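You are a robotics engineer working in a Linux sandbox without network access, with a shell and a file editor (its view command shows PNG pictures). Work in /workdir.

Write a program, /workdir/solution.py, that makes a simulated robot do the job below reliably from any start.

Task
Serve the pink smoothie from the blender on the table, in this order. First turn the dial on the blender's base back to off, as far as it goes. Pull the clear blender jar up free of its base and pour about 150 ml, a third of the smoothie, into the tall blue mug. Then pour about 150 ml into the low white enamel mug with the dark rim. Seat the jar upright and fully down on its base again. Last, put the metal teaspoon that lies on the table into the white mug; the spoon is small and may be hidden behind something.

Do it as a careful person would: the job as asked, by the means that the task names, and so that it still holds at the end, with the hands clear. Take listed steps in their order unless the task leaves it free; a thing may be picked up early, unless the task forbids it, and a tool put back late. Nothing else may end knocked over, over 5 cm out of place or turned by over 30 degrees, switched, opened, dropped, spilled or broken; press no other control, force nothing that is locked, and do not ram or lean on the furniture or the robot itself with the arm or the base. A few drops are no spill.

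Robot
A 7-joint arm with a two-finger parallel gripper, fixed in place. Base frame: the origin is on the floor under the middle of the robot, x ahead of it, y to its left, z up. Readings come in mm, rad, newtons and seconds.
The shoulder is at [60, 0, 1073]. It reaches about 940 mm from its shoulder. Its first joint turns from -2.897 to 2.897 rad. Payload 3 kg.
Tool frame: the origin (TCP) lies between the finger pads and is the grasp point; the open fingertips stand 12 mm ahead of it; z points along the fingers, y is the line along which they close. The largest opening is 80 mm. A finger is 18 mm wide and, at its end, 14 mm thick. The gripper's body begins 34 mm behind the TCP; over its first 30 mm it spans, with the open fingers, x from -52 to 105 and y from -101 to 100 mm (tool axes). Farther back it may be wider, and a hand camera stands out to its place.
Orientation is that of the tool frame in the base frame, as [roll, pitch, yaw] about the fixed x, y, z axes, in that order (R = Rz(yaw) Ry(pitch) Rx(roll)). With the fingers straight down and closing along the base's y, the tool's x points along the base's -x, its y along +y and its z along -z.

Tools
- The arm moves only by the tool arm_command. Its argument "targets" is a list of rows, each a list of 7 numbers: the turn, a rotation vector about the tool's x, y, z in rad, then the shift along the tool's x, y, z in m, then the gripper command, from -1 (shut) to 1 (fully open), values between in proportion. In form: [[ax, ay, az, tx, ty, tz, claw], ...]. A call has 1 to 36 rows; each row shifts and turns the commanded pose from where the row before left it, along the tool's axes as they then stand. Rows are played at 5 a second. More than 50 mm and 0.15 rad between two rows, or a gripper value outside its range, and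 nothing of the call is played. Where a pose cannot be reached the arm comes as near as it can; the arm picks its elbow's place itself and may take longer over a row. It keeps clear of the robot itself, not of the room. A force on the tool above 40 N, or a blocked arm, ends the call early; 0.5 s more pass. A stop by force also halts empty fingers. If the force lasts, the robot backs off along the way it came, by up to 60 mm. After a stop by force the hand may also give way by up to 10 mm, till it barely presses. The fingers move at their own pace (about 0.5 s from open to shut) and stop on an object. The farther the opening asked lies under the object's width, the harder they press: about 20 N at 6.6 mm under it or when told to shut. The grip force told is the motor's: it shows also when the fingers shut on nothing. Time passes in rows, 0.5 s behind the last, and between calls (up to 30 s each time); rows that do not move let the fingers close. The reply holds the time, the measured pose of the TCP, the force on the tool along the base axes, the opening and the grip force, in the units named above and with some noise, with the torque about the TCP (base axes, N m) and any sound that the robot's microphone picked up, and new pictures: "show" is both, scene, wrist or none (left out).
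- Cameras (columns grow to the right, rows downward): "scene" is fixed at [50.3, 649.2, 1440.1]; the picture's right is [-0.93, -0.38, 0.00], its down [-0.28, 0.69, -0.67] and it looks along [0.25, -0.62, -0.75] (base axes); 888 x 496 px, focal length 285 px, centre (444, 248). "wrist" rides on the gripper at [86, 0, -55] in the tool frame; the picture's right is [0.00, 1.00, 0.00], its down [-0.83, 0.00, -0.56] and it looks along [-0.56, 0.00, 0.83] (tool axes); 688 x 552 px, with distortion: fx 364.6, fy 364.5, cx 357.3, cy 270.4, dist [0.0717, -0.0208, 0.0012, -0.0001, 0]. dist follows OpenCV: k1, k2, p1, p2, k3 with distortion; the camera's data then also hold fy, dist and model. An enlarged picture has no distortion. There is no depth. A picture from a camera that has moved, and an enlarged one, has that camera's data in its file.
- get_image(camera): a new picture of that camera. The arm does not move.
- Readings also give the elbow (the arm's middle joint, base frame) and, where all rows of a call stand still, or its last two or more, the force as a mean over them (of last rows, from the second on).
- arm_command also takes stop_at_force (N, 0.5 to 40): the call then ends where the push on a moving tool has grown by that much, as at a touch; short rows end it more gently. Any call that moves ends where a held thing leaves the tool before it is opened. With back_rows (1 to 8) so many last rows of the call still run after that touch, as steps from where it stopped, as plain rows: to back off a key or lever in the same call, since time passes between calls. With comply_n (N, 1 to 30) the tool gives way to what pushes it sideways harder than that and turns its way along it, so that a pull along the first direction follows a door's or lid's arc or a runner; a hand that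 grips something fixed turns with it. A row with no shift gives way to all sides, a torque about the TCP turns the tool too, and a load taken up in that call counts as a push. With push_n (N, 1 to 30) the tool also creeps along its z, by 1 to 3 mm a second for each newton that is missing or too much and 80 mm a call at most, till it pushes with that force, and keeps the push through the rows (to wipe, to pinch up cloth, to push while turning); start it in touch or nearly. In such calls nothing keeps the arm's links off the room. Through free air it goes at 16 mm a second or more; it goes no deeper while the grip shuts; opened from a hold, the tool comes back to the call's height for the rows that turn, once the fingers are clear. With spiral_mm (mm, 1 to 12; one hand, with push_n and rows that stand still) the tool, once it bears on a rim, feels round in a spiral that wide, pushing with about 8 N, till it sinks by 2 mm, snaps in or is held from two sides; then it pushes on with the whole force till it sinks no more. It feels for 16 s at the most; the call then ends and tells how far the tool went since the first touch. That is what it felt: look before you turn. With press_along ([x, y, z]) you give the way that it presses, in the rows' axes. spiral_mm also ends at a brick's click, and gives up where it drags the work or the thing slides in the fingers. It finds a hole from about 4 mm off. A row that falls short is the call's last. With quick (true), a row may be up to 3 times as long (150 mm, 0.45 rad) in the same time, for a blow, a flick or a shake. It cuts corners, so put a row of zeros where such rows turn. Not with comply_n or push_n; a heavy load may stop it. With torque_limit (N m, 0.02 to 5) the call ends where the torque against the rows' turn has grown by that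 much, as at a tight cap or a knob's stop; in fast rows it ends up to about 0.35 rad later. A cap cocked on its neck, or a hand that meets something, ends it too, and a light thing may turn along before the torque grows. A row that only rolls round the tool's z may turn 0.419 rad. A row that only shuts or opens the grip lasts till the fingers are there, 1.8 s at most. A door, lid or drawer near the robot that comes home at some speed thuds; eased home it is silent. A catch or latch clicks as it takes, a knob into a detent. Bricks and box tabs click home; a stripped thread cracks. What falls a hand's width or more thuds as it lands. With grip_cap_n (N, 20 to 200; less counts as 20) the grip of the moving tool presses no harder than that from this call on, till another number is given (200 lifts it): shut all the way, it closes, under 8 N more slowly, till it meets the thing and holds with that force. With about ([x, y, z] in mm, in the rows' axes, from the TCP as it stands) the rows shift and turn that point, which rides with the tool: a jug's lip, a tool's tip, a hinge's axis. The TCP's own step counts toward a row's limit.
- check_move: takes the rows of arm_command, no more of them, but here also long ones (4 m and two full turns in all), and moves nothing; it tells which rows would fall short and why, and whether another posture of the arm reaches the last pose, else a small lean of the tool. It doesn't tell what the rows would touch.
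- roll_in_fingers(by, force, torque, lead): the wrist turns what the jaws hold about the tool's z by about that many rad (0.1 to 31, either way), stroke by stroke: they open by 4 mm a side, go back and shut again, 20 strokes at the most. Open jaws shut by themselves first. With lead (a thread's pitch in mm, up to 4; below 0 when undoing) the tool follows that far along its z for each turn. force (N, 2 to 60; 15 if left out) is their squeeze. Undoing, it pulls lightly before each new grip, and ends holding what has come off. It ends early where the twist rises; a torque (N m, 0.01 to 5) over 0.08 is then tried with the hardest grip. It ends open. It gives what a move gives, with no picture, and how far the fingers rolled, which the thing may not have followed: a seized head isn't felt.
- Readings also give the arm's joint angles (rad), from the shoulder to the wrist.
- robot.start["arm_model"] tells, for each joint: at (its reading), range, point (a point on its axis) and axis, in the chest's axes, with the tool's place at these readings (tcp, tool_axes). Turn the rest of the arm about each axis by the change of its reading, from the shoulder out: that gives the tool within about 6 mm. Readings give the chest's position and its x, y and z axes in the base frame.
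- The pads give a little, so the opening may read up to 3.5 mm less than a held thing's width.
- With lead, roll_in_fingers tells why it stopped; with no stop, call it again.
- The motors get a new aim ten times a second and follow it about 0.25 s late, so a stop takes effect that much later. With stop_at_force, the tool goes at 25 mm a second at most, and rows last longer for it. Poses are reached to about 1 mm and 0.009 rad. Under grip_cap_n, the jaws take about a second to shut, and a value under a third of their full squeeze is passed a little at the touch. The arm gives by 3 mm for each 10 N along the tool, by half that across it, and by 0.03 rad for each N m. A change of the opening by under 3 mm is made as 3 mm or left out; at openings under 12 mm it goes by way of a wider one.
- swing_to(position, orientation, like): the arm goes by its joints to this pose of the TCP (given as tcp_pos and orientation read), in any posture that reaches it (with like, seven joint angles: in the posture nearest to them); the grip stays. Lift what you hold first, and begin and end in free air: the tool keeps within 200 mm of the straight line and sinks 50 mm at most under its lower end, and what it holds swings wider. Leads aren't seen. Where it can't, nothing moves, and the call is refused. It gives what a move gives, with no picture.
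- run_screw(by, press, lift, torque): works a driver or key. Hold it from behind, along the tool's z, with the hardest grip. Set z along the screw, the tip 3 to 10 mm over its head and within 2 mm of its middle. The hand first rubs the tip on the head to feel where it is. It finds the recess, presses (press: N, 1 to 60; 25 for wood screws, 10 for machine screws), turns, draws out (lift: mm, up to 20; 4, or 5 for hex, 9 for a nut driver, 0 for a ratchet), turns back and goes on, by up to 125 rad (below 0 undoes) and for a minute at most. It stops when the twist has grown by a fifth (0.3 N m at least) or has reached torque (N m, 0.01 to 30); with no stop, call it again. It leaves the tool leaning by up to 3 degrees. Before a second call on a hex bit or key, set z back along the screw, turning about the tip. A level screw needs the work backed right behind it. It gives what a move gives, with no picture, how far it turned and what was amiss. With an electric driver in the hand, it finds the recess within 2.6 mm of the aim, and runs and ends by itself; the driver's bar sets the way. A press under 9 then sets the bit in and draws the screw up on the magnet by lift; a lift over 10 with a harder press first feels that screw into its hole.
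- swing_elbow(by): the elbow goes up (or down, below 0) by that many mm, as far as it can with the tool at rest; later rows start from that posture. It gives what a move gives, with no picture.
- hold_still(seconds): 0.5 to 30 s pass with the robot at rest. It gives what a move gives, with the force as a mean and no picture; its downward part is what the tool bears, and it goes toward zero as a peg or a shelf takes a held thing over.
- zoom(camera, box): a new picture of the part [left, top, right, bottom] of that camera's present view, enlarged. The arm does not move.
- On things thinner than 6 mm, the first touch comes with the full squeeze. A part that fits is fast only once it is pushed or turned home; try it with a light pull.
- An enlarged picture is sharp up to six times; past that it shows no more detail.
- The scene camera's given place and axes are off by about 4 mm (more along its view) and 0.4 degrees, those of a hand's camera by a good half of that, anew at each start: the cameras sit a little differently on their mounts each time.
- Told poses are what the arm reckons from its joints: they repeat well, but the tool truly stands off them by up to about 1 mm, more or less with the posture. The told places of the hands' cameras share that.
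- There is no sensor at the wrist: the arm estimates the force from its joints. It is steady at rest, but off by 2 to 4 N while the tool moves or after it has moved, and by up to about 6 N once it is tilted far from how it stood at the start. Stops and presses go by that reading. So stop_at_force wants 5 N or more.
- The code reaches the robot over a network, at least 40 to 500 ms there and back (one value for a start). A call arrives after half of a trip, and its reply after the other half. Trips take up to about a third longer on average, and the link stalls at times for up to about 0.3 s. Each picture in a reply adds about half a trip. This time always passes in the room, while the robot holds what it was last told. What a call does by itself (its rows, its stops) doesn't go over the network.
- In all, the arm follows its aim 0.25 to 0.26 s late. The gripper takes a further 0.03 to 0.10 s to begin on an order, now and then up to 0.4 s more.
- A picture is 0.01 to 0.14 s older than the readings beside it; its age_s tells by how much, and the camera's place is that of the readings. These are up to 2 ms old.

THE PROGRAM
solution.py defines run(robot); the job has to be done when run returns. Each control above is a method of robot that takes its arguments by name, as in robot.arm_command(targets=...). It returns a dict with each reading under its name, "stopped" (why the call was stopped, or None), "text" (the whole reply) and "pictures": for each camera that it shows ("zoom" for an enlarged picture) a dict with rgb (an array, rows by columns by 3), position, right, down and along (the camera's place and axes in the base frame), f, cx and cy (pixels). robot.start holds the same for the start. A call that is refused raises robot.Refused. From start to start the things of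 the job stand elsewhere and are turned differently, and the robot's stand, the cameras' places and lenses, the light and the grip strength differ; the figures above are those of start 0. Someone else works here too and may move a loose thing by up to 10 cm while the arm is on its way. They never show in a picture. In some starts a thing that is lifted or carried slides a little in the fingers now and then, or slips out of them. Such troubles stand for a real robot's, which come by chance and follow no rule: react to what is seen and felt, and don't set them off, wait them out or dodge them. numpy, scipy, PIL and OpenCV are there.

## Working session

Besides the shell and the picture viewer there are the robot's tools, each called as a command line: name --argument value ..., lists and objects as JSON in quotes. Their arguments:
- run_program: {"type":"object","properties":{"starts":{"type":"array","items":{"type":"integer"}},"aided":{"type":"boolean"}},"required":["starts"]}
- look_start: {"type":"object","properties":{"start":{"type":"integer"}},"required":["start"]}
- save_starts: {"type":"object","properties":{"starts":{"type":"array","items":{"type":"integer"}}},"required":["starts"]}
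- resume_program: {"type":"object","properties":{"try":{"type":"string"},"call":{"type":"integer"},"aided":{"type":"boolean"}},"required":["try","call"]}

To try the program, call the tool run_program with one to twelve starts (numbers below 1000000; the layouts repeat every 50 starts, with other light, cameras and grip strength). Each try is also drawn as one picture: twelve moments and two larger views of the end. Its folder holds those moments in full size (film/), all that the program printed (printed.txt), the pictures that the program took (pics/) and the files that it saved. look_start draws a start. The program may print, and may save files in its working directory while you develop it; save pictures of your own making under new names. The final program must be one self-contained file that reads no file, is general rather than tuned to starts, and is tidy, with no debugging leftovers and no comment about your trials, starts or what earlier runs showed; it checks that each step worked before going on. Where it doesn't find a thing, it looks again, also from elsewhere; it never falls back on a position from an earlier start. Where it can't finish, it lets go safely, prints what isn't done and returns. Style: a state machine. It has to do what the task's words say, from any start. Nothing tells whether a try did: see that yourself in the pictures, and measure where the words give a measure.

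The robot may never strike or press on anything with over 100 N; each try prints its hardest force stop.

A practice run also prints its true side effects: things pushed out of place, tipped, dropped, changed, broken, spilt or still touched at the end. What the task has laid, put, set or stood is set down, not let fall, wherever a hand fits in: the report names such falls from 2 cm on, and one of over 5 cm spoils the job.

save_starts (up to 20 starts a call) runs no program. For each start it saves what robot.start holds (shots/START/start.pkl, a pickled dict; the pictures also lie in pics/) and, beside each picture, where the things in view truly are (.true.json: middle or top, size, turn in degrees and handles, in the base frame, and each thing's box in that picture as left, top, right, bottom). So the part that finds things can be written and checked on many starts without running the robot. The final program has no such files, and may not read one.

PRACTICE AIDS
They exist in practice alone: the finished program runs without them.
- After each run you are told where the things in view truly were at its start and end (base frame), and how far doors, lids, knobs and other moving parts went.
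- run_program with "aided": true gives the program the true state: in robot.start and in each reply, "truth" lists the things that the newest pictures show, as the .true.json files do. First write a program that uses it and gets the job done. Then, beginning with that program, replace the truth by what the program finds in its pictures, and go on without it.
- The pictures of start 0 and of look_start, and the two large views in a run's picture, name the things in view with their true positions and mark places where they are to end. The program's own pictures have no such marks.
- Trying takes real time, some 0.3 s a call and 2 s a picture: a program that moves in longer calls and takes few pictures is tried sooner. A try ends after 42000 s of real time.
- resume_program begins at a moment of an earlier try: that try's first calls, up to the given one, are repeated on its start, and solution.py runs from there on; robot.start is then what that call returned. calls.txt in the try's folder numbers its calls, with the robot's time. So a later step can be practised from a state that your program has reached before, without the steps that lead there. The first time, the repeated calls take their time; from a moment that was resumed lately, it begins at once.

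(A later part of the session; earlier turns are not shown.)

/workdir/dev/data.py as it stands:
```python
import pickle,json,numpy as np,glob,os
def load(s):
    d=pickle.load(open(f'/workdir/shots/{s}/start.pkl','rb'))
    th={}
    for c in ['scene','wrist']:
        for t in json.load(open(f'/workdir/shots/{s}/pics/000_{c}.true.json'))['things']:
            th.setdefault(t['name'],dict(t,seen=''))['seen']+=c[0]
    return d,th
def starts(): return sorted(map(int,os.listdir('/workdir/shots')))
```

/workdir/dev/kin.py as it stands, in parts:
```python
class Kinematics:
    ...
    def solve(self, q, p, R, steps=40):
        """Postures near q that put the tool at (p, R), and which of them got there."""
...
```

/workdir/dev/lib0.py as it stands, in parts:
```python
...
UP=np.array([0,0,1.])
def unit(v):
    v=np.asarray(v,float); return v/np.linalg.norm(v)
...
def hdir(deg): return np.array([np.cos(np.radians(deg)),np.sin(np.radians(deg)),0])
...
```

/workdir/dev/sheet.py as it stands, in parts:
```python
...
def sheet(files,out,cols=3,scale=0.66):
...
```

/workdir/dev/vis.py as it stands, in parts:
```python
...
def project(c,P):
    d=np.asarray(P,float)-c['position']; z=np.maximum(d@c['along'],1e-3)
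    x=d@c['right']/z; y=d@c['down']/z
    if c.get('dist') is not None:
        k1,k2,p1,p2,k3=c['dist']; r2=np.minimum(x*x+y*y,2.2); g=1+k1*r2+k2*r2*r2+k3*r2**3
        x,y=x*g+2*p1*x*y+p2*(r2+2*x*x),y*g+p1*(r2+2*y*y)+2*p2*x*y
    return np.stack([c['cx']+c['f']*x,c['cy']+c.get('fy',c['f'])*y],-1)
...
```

View /workdir/tmp/a.jpg

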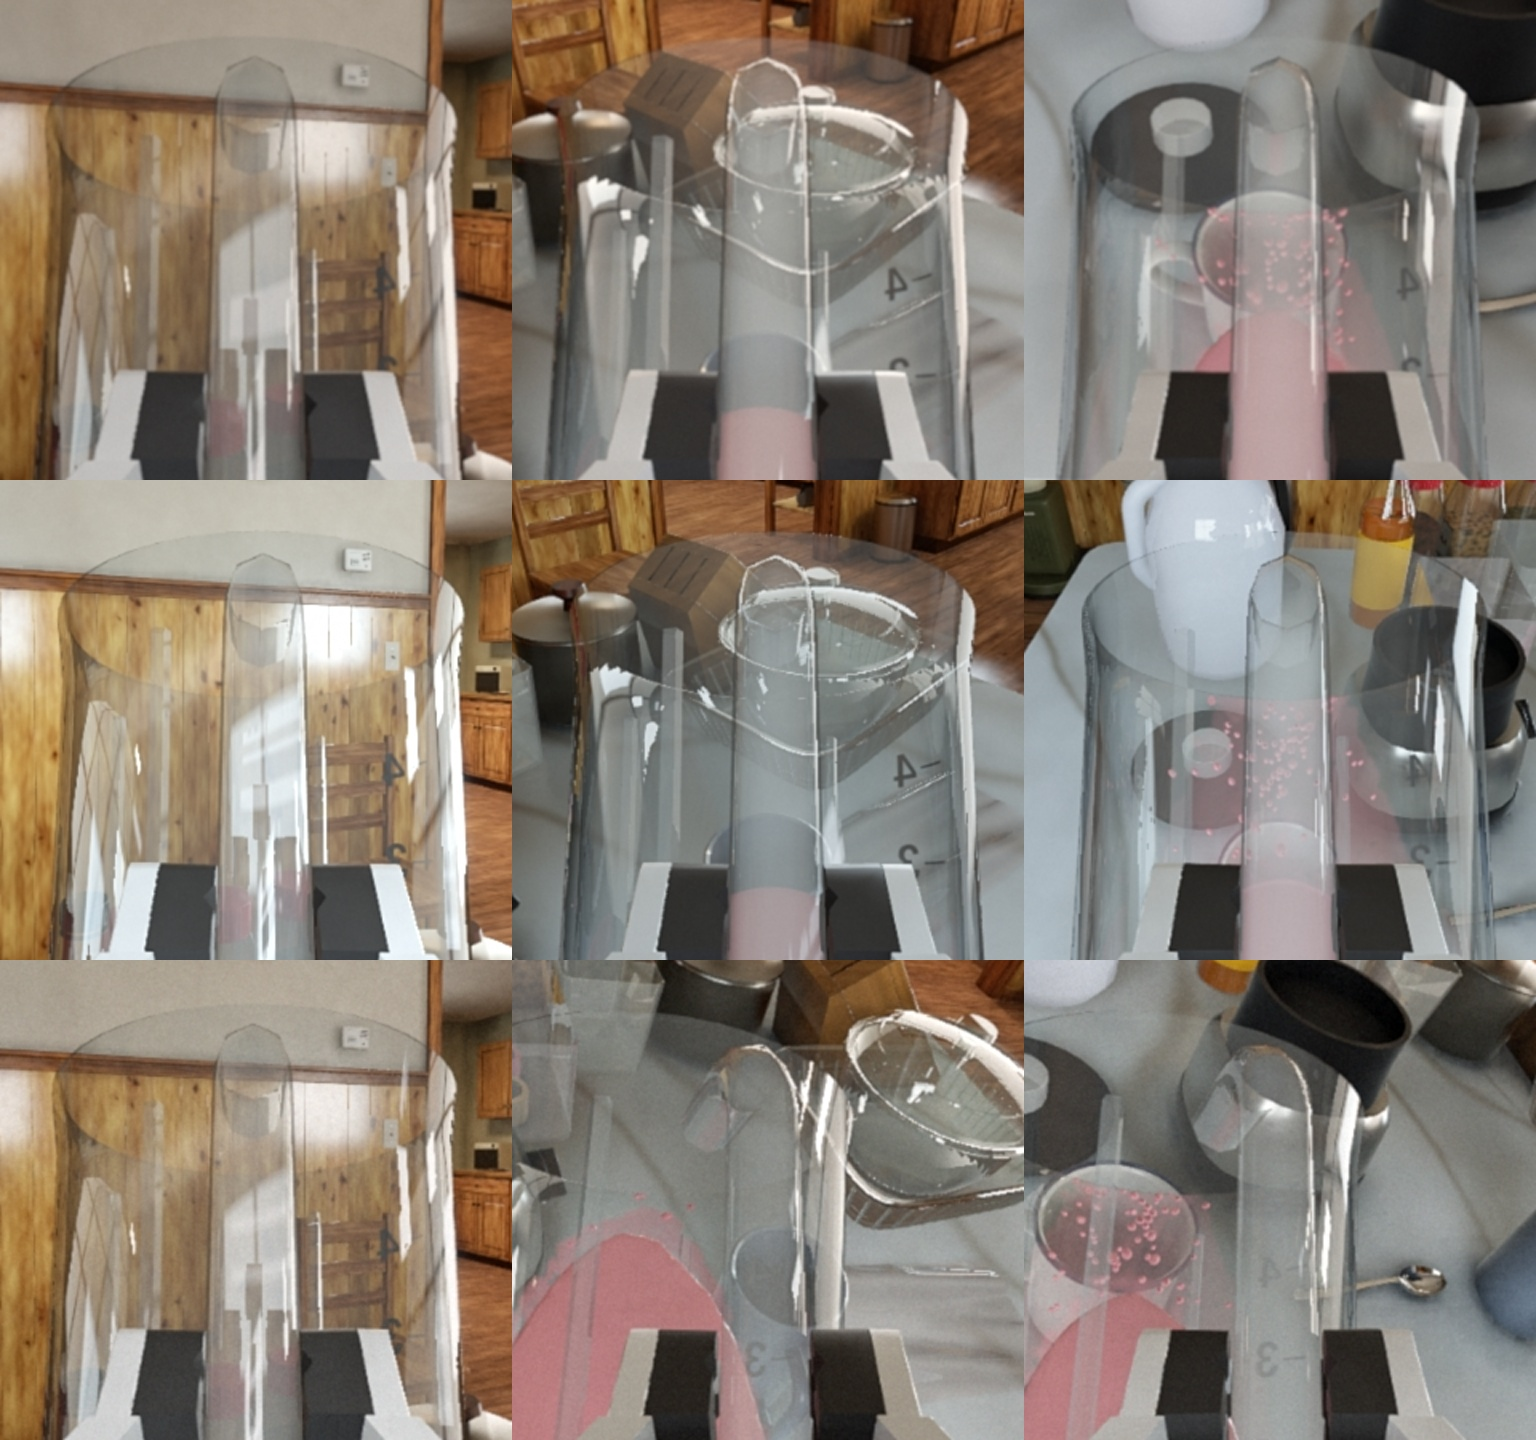

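```bash
cd /workdir/dev; python3 -c "
from data import *
import numpy as np
for s in starts():
    d,th=load(s); sc=d['pictures']['scene']
    b=th.get('cordless blender'); di=th.get('blender dial'); j=th.get('blender jar')
    f=lambda n:(th[n]['centre'][:2],th[n]['yaw'],th[n]['seen']) if n in th else None
    print(s,np.round(d['tcp_pos']).astype(int),np.round(sc['position']).astype(int),int(sc['f']),b and (b['centre'],b['yaw'],b['seen']),di and di.get('now'),j and (j['yaw'],j['seen']),d['chest position'][2])
d,th=load(0); print(th['blender dial']); print([(n,t['centre'],t['size']) for n,t in th.items()])
"; python3 -c "
from data import *; from sheet import sheet
sheet([load(s)[0]['pictures']['scene']['rgb'][:,:,::-1].copy() for s in range(1,36,3)],'../tmp/a.jpg',3,0.55)"
```

```text
0 [  34  445 1203] [  50  649 1440] 285 None 60.0 (8.0, 'sw') 1072.8
1 [ 524  131 1189] [ 221 -500 1600] 340 None 60.0 (8.0, 'sw') 1072.8
2 [ 433  227 1150] [ 400 -499 1600] 306 ([490.0, 450.0, 838.0], 8.0, 'sw') 60.0 (8.0, 'sw') 1073.2
3 [ 449  182 1193] [ 399 -649 1600] 384 None 60.0 (8.0, 'sw') 1072.9
4 [ 386  147 1234] [  50  649 1600] 265 None 60.0 (8.0, 'sw') 1072.9
5 [ 117  372 1161] [ 220 -649 1601] 355 None 60.0 (8.0, 'sw') 1073.0
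6 [ 315  271 1224] [ 400 -649 1600] 369 None 60.0 (8.0, 'sw') 1073.2
7 [ 460   55 1166] [  51 -500 1440] 265 None 60.0 (-82.0, 'sw') 1073.1
8 [  47  472 1188] [ 400 -649 1600] 295 None 60.0 (8.0, 'sw') 1073.0
9 [  99  419 1141] [ 400 -499 1600] 340 None 60.0 (8.0, 'sw') 1073.0
10 [  99  360 1191] [ 220 -649 1441] 343 None 60.0 (8.0, 'sw') 1072.9
11 [  57 -397 1234] [ 400  649 1600] 365 None 60.0 (-82.0, 'sw') 1073.1
12 [ 138 -380 1204] [ 221 -650 1600] 384 None 60.0 (-82.0, 'sw') 1072.9
13 [ 441  -74 1190] [  51 -500 1440] 312 None 60.0 (-82.0, 'sw') 1073.0
14 [ 422    1 1154] [ 400 -650 1600] 277 None 60.0 (-82.0, 'sw') 1073.1
15 [ 369   99 1224] [ 220 -649 1600] 296 None 60.0 (8.0, 'sw') 1073.1
16 [ 405  -98 1241] [ 221 -650 1600] 306 None 60.0 (-82.0, 'sw') 1073.0
17 [ 439    3 1147] [  51  649 1440] 311 None 60.0 (8.0, 'sw') 1073.0
18 [  90 -535 1216] [ 400  649 1441] 292 None 60.0 (-82.0, 'sw') 1073.1
19 [ 498  228 1215] [  51 -649 1600] 396 None 60.0 (8.0, 'sw') 1073.1
20 [ 356  378 1145] [ 399 -649 1600] 351 ([490.0, 500.0, 838.0], 8.0, 'sw') 60.0 (8.0, 'sw') 1072.9
21 [ 385  319 1220] [  51  500 1440] 265 None 60.0 (8.0, 'sw') 1073.0
22 [ 196  324 1246] [ 401 -649 1600] 287 None 60.0 (8.0, 'sw') 1072.8
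23 [ 399   63 1158] [  51  500 1440] 265 None 60.0 (8.0, 'sw') 1072.9
24 [ 270  403 1160] [ 400 -499 1440] 324 ([490.0, 450.0, 838.0], 8.0, 'sw') 60.0 (8.0, 'sw') 1073.0
25 [ 374   30 1192] [  50 -499 1600] 298 None 60.0 (8.0, 'sw') 1073.2
26 [ 142  520 1169] [ 400 -649 1601] 402 None 60.0 (8.0, 'sw') 1072.9
27 [ 138  430 1177] [ 400 -649 1600] 377 None 60.0 (8.0, 'sw') 1073.0
28 [ 406  210 1164] [  50 -649 1600] 405 ([490.0, 450.0, 838.0], 8.0, 'sw') 60.0 (8.0, 'sw') 1072.9
29 [ 381  143 1184] [ 220 -499 1600] 353 None 60.0 (8.0, 'sw') 1073.0
30 [ 423  355 1235] [ 399 -499 1600] 378 None 60.0 (8.0, 'sw') 1072.9
31 [ 188  511 1242] [ 399 -499 1600] 338 None 60.0 (8.0, 'sw') 1073.1
32 [ 122  537 1208] [ 400 -649 1600] 300 None 60.0 (8.0, 'sw') 1072.9
33 [ 432  347 1171] [ 220 -499 1600] 319 ([490.0, 450.0, 838.0], 8.0, 'sw') 60.0 (8.0, 'sw') 1073.0
34 [ 145  390 1150] [ 400 -499 1441] 313 None 60.0 (8.0, 'sw') 1073.0
35 [ 210  473 1164] [ 400 -499 1600] 340 ([490.0, 450.0, 838.0], 8.0, 'sw') 60.0 (8.0, 'sw') 1073.0
{'name': 'blender dial', 'centre': [502.0, 413.0, 821.0], 'handles': [[503.0, 407.0, 821.0]], 'moves': 'turns', 'axis': [-0.14, 0.99, -0.09], 'pivot': [501.0, 422.0, 820.0], 'now': 60.0, 'shut_open': [0.0, 60.0], 'box': [304, 289, 321, 300], 'seen': 'sw'}Traceback (most recent call last):
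  File "<string>", line 9, in <module>
    d,th=load(0); print(th['blender dial']); print([(n,t['centre'],t['size']) for n,t in th.items()])
                                                                   ~^^^^^^^^
KeyError: 'size'
```

View /workdir/tmp/a.jpg

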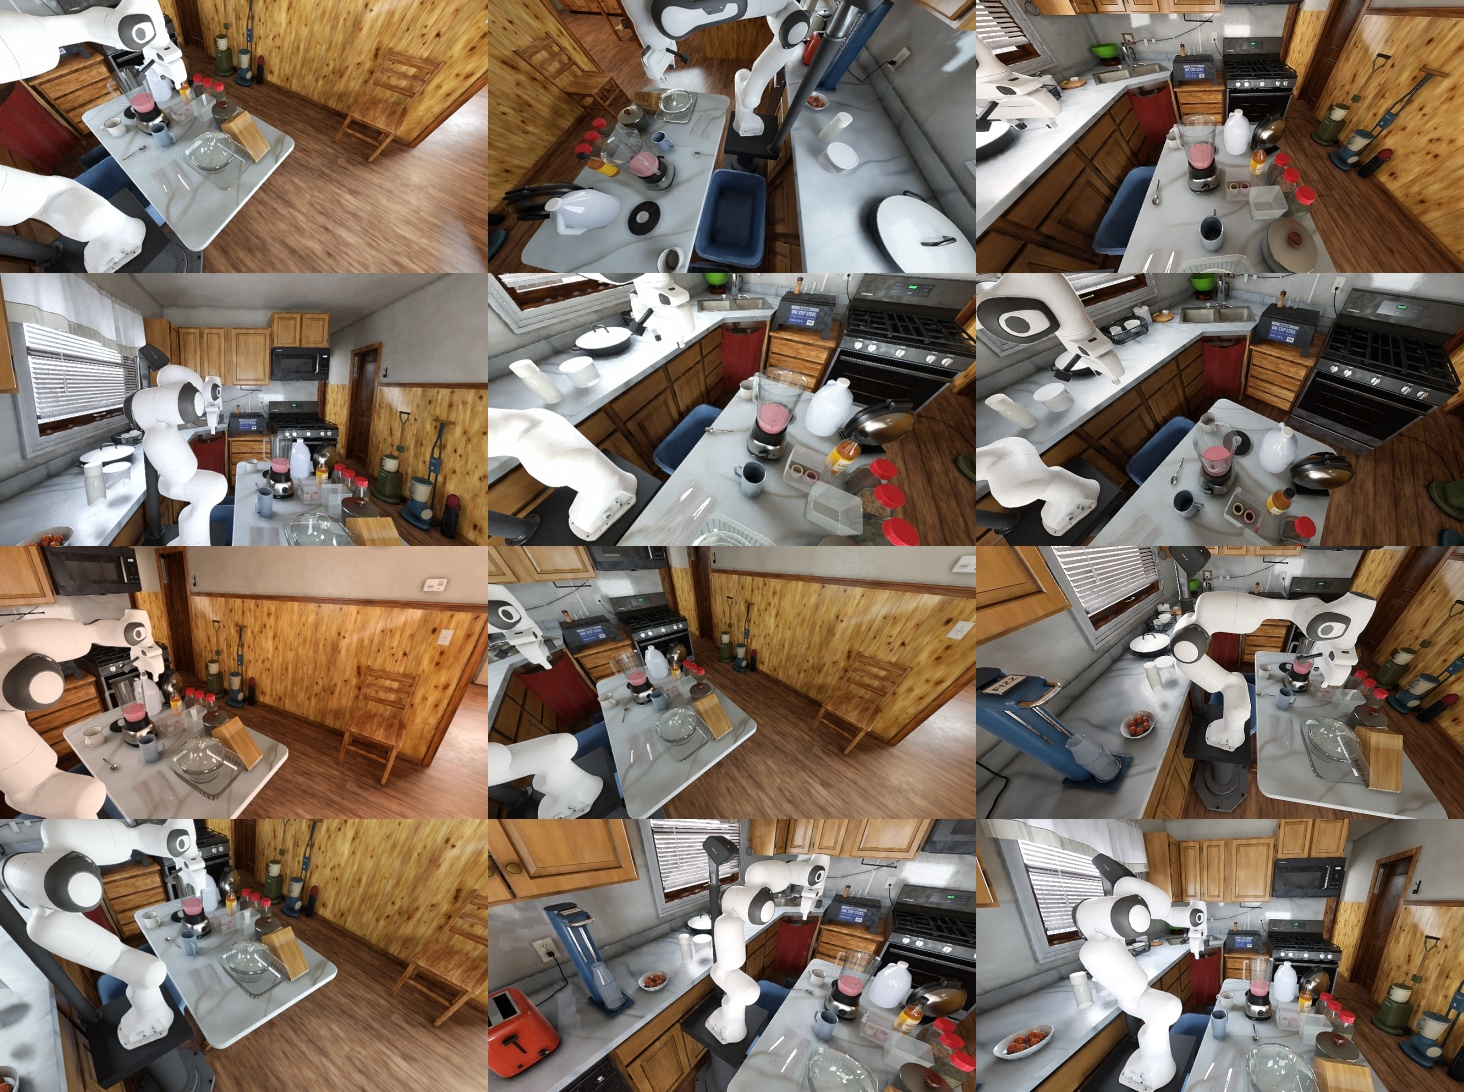

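```bash
cd /workdir/dev; cat >> data.py <<'E'
from lib0 import hdir,UP
def true_places(th):
    j=th['blender jar']; B=np.r_[j['centre'][:2],760]+hdir(j['yaw'])*14.2
    m=lambda t,r:np.r_[t['centre'][:2],760]-hdir(t['yaw'])*(t['size'][0]/2-r)
    return dict(B=B,yaw=j['yaw'],blue=m(th['tall mug'],39) if 'tall mug' in th else None,white=m(th['enamel mug'],43) if 'enamel mug' in th else None,spoon=th.get('coffee spoon'))
E
python3 -c "
from data import *; from vis import *; from sheet import sheet
ims=[]
for s in starts():
    d,th=load(s); T=true_places(th); o=''
    for n in ('scene','wrist'):
        c=d['pictures'][n]; u=project(c,T['B']+UP*190).astype(int); im=c['rgb']
        if 3<u[0]<im.shape[1]-3 and 3<u[1]<im.shape[0]-3:
            v=np.median(im[u[1]-3:u[1]+4,u[0]-3:u[0]+4].reshape(-1,3),0); o+=' %s %3d %.2f %.2f'%(n,v[0],v[1]/v[0],v[2]/v[0])
    print(s,o)
    if s%3==1: ims.append(d['pictures']['wrist']['rgb'][:,:,::-1].copy())
sheet(ims,'../tmp/a.jpg',4,0.55)"
```

```text
0  scene 187 0.67 0.70 wrist 179 0.69 0.73
1  scene 188 0.66 0.70
2  scene 177 0.69 0.73 wrist 173 0.67 0.75
3  scene 172 0.69 0.72 wrist 179 0.65 0.70
4  scene 160 0.88 0.93 wrist 171 0.64 0.70
5  scene 173 0.66 0.73 wrist 165 0.73 0.79
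6  scene 188 0.70 0.74 wrist 176 0.64 0.69
7  scene 189 0.70 0.71
8  scene 186 0.71 0.74 wrist 202 0.67 0.71
9  scene 188 0.68 0.69 wrist 176 0.70 0.74
10  scene 177 0.68 0.75 wrist 196 0.66 0.67
11  scene 184 0.70 0.76 wrist 167 0.70 0.75
12  scene 159 0.75 0.75 wrist 193 0.69 0.70
13  scene 203 0.73 0.76
14  scene 202 0.64 0.70
15  scene 145 0.66 0.72
16  scene 146 0.77 0.80
17  scene 179 0.84 0.85
18  scene 179 0.66 0.65 wrist 177 0.70 0.72
19  scene 182 0.55 0.54 wrist 184 0.64 0.66
20  scene 164 0.66 0.70 wrist 142 0.65 0.70
21  scene 188 0.68 0.71 wrist 170 0.71 0.76
22  scene 162 0.66 0.67 wrist 177 0.66 0.69
23  scene 173 0.72 0.77
24  scene 180 0.67 0.68 wrist 167 0.63 0.69
25  scene 158 0.64 0.66
26  scene 177 0.69 0.73 wrist 173 0.66 0.69
27  scene 194 0.69 0.71 wrist 177 0.67 0.72
28  scene 173 0.68 0.74 wrist 176 0.69 0.75
29  scene 245 1.02 1.04
30  scene 205 0.65 0.66 wrist 150 0.69 0.73
31  scene 189 0.67 0.70 wrist 173 0.66 0.72
32  scene 206 0.70 0.73 wrist 186 0.69 0.75
33  scene 166 0.67 0.72 wrist 168 0.77 0.81
34  scene 198 0.75 0.78 wrist 162 0.73 0.79
35  scene 178 0.68 0.70 wrist 178 0.68 0.74
```

View /workdir/tmp/a.jpg

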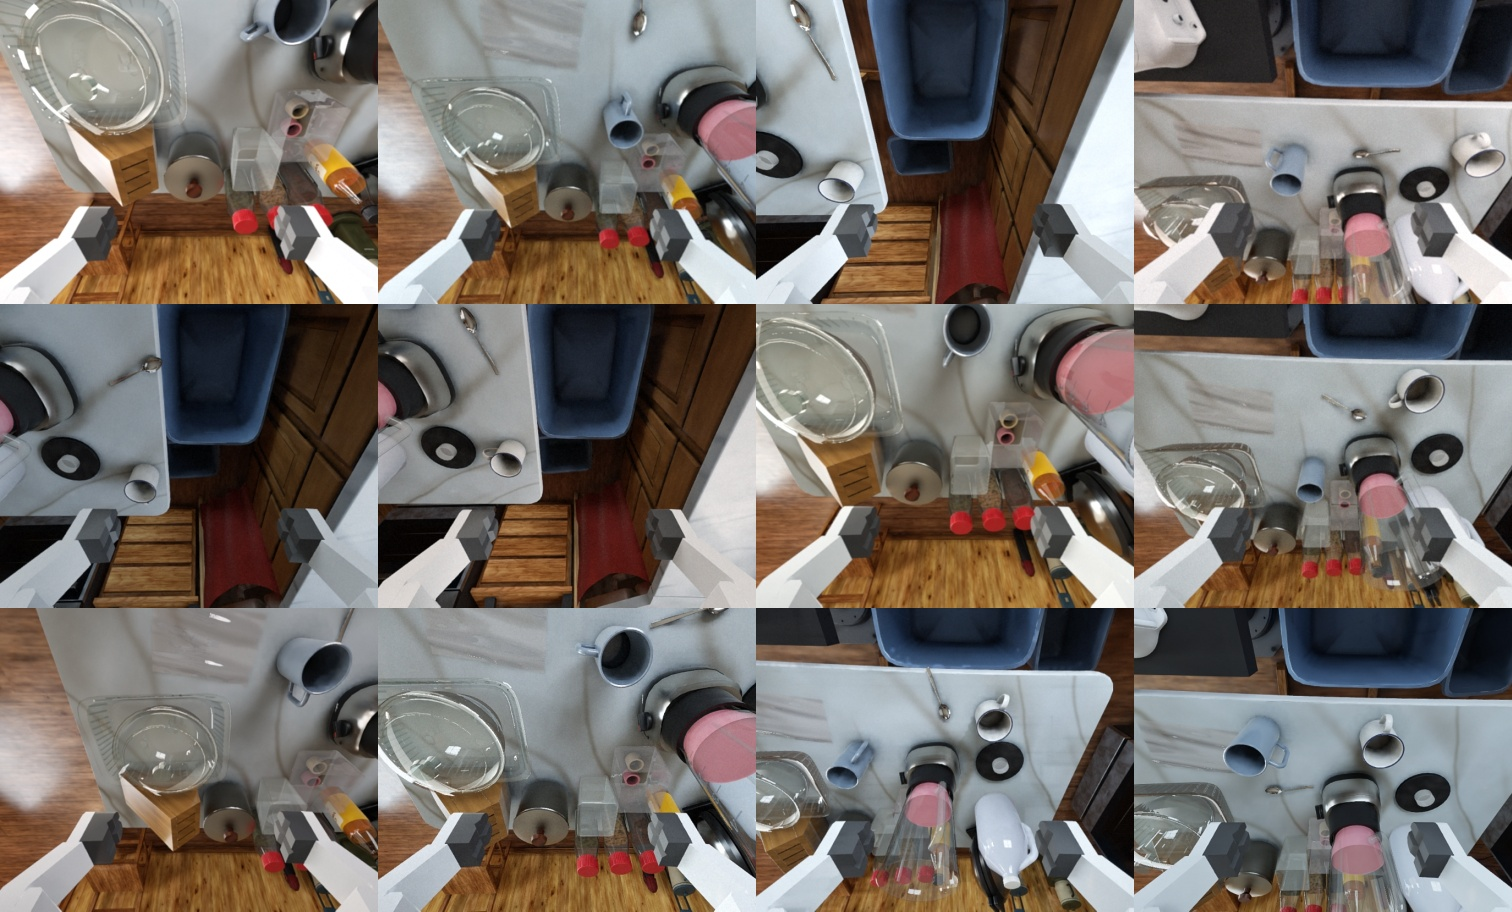

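```bash
cd /workdir/dev; python3 -c "
from data import *; from vis import *; from sheet import sheet
ims=[]
for s in (0,4,10,17,25,11,18,34):
    d,th=load(s); c=d['pictures']['scene']; im=c['rgb'][:,:,::-1].copy()
    for xy,col in (((0,0),(0,255,0)),((-200,0),(0,0,255)),((0,200),(255,0,0))):
        for z in range(500,1600,100):
            u=project(c,[*xy,z]); cv2.circle(im,(int(u[0]),int(u[1])),2,col,-1)
    cv2.putText(im,str(s)+str(c['position'].round()),(5,20),0,.7,(0,255,255),2); ims.append(im)
sheet(ims,'../tmp/a.jpg',2,0.8)
d,th=load(0); print([(n,t['centre'],t.get('size')) for n,t in th.items()])"
```

```text
[('blender dial', [502.0, 413.0, 821.0], None), ('blender jar', [476.0, 498.0, 1006.0], [177.0, 148.0, 223.0]), ('tall mug', [325.0, 295.0, 823.0], [117.0, 78.0, 125.0]), ('enamel mug', [322.0, 652.0, 800.0], [118.0, 86.0, 80.0]), ('coffee spoon', [341.0, 433.0, 767.0], [140.0, 29.0, 14.0])]
```

View /workdir/tmp/a.jpg

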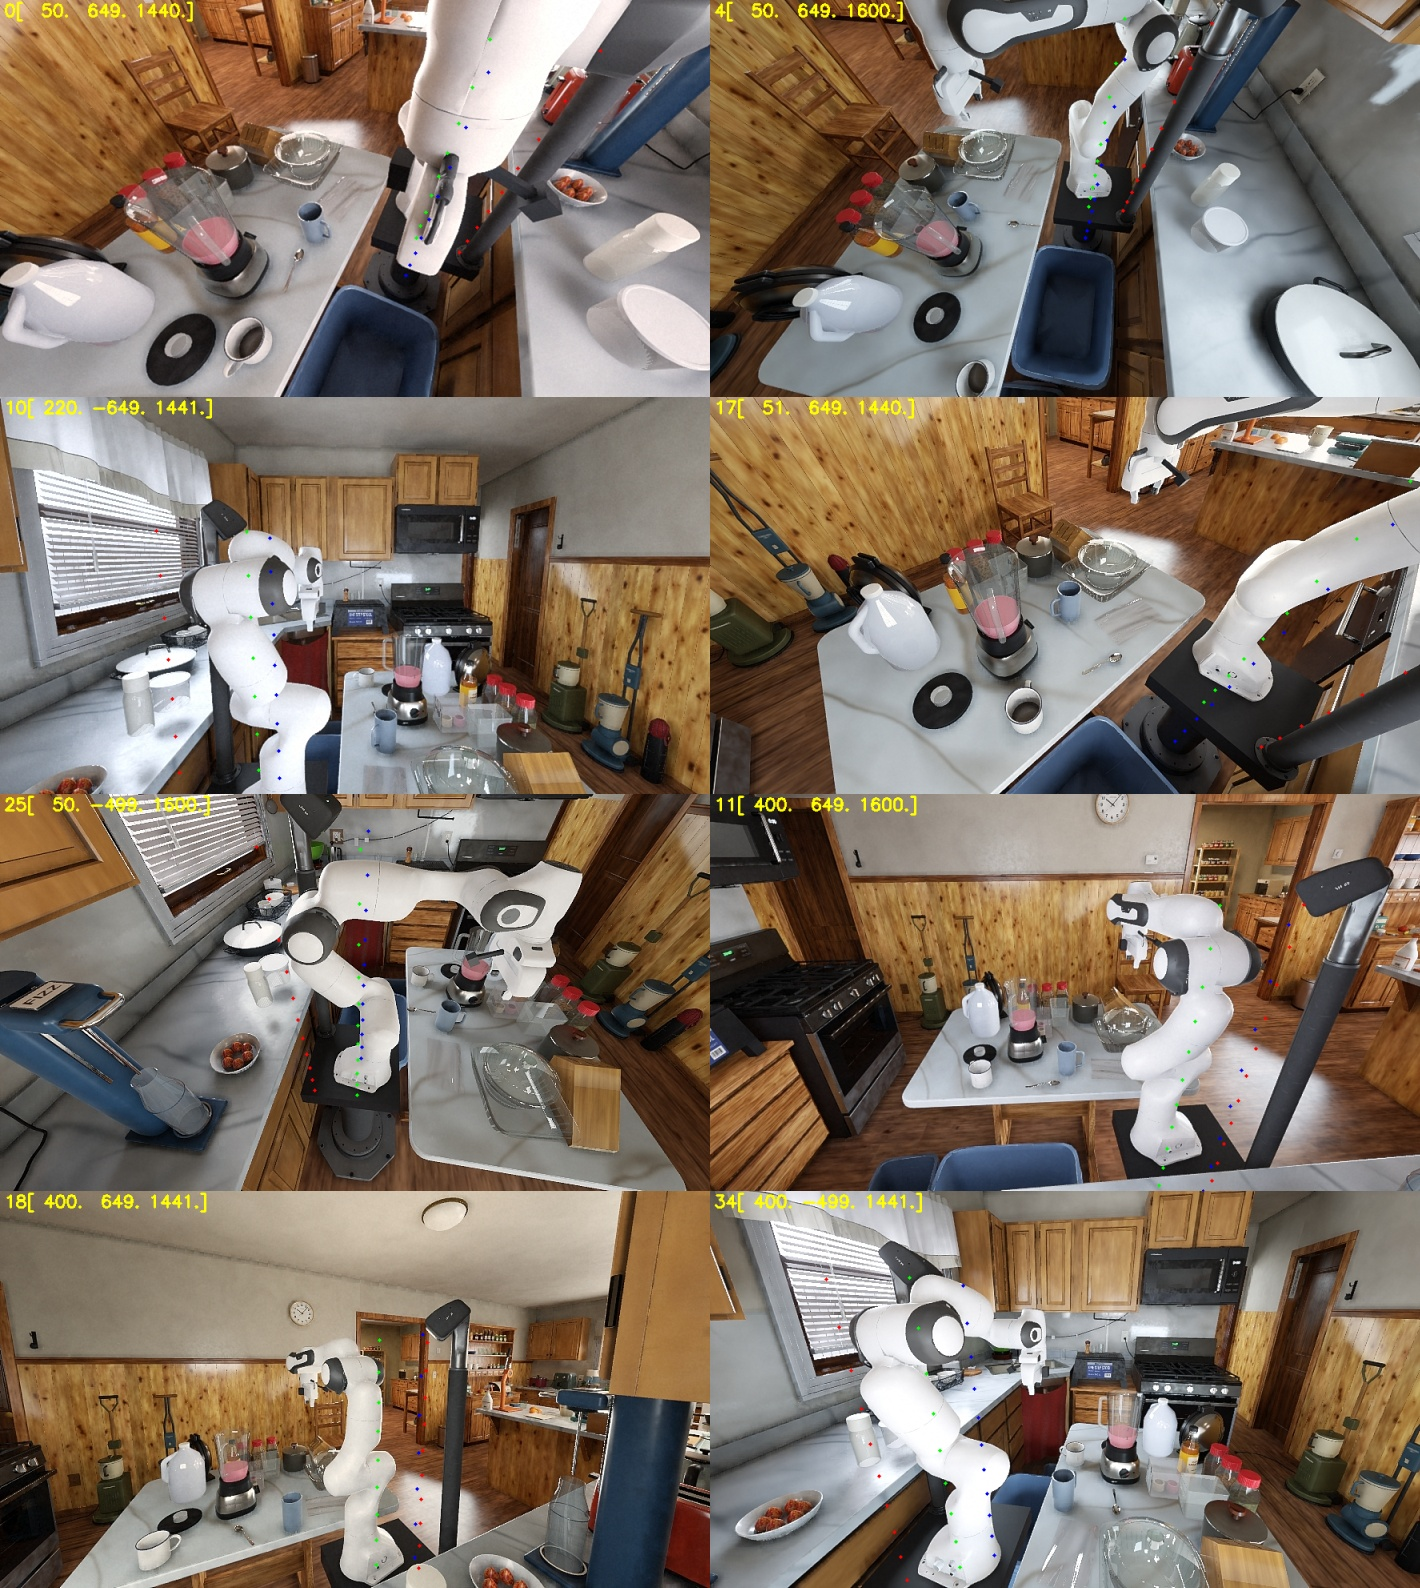

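```bash
cd /workdir/dev; python3 -c "
from data import *; from vis import *
def ray(s,u,v):
    c=load(s)[0]['pictures']['scene']; return c['position'],unit(c['along']+c['right']*(u-c['cx'])/c['f']+c['down']*(v-c['cy'])/c['f'])
for s,u,v in ((17,(1275-710)/.8,(757-397)/.8),(4,(1126-710)/.8,219/.8),(10,226/.8,(780-397)/.8),(25,322/.8,(1032-794)/.8)):
    o,d=ray(s,u,v); print(o+d*(740-o[2])/d[2])
A=0;b=0
for s,u,v in ((10,225/.8,(520-397)/.8),(11,(1345-710)/.8,(888-794)/.8),(18,448/.8,(1320-1191)/.8),(34,(905-710)/.8,(1265-1191)/.8)):
    o,d=ray(s,u,v); M=np.eye(3)-np.outer(d,d); A=A+M; b=b+M@o
print(np.linalg.solve(A,b))
d,_=load(0); print(d['arm_model']['range']); print(d['text'][:1500])
"; cat ../runs/016_start150/timing.txt | head -50; cat ../runs/016_start0/printed.txt | tail -5
```

```text
[-164.81184283  163.95939591  740.        ]
[-159.4801127   180.79264982  740.        ]
[-157.41090682  154.52627082  740.        ]
[-180.52904271  160.7622548   740.        ]
[-121.45846784  157.25497165 1549.08845589]
[[-2.86234, 2.86234], [-1.72788, 1.72788], [-2.86234, 2.86234], [0.10472, 3.03687], [-2.86234, 2.86234], [-0.57596, 3.12414], [-3.64774, 2.07694]]
clock: 0.0
tcp_pos: [34.3, 445.2, 1202.7]
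orientation: [3.141, 0.0, 3.14]
wrist_force: [0.0, 0.0, 0.0]
ft_torque: [0.0, 0.0, 0.0]
grip_width: 80.0
finger_force: 0.0
joint angles: [1.002, -0.426, 0.515, 2.108, 0.208, 1.414, 1.445]
elbow: [-9.2, -32.9, 1389.8]
chest position: [0.1, -0.1, 1072.8]
chest axes: [[1.0, 0.0, 0.0], [0.0, 1.0, 0.0], [0.0, 0.0, 1.0]]
1 swing_to  at 0 real 4.1 sim 2.0 clock 2.0
2 swing_to  at 4 real 3.9 sim 2.3 clock 4.3
3 get_image  at 8 real 1.9 sim 0.0 clock 4.3
4 zoom  at 10 real 1.4 sim 0.0 clock 4.3
5 arm_command  at 11 real 2.4 sim 2.0 clock 6.3
6 arm_command  at 14 real 4.3 sim 2.0 clock 8.3
7 arm_command  at 18 real 2.8 sim 1.3 clock 9.6
8 arm_command wrist at 21 real 5.0 sim 0.9 clock 10.5
9 arm_command  at 26 real 11.2 sim 4.0 clock 14.5
10 arm_command  at 37 real 7.1 sim 2.3 clock 16.8
11 arm_command wrist at 44 real 3.0 sim 0.8 clock 17.6
12 arm_command  at 47 real 13.1 sim 4.2 clock 21.8
13 arm_command wrist at 60 real 4.6 sim 0.8 clock 22.6
14 arm_command  at 65 real 40.5 sim 1.8 clock 24.4
15 arm_command wrist at 105 real 82.4 sim 0.9 clock 25.3
16 arm_command  at 188 real 271.7 sim 3.2 clock 28.5
17 arm_command wrist at 460 real 98.1 sim 0.9 clock 29.4
18 arm_command  at 558 real 193.4 sim 1.7 clock 31.1
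19 arm_command wrist at 751 real 165.9 sim 1.7 clock 32.8
20 arm_command  at 917 real 100.7 sim 1.0 clock 33.8
21 arm_command wrist at 1018 real 185.6 sim 1.7 clock 35.5
22 arm_command  at 1203 real 176.6 sim 2.1 clock 37.6
23 arm_command wrist at 1380 real 50.4 sim 0.9 clock 38.5
24 arm_command  at 1430 real 250.3 sim 4.1 clock 42.6
25 arm_command wrist at 1681 real 6.1 sim 0.9 clock 43.5
26 arm_command  at 1687 real 74.7 sim 2.2 clock 45.7
27 arm_command wrist at 1761 real 59.3 sim 0.8 clock 46.5
28 arm_command  at 1821 real 205.1 sim 2.8 clock 49.3
29 arm_command wrist at 2026 real 92.1 sim 0.9 clock 50.2
30 arm_command  at 2118 real 196.6 sim 1.8 clock 52.0
31 arm_command wrist at 2314 real 174.6 sim 1.7 clock 53.7
32 arm_command  at 2489 real 98.1 sim 1.0 clock 54.7
33 arm_command wrist at 2587 real 191.8 sim 1.7 clock 56.4
34 arm_command  at 2779 real 227.9 sim 2.1 clock 58.5
35 arm_command wrist at 3007 real 57.6 sim 0.9 clock 59.4
36 arm_command  at 3064 real 101.3 sim 5.2 clock 64.6
37 arm_command wrist at 3166 real 7.1 sim 0.9 clock 65.5
38 arm_command  at 3173 real 6.0 sim 1.3 clock 66.8
39 arm_command  at 3179 real 7.5 sim 1.7 clock 68.5
40 arm_command  at 3186 real 17.9 sim 3.9 clock 72.4
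41 arm_command wrist at 3204 real 8.1 sim 0.9 clock 73.3
42 arm_command  at 3212 real 6.9 sim 2.2 clock 75.5
43 arm_command  at 3219 real 3.9 sim 1.3 clock 76.8
44 arm_command wrist at 3223 real 6.6 sim 1.5 clock 78.3
45 get_image  at 3230 real 3.8 sim 0.0 clock 78.3
46 zoom  at 3234 real 2.3 sim 0.0 clock 78.3
47 arm_command  at 3236 real 4.2 sim 1.9 clock 80.2
48 swing_to  at 3240 real 4.3 sim 2.1 clock 82.3
49 get_image  at 3245 real 2.1 sim 0.0 clock 82.3
50 zoom  at 3247 real 2.0 sim 0.0 clock 82.3
```

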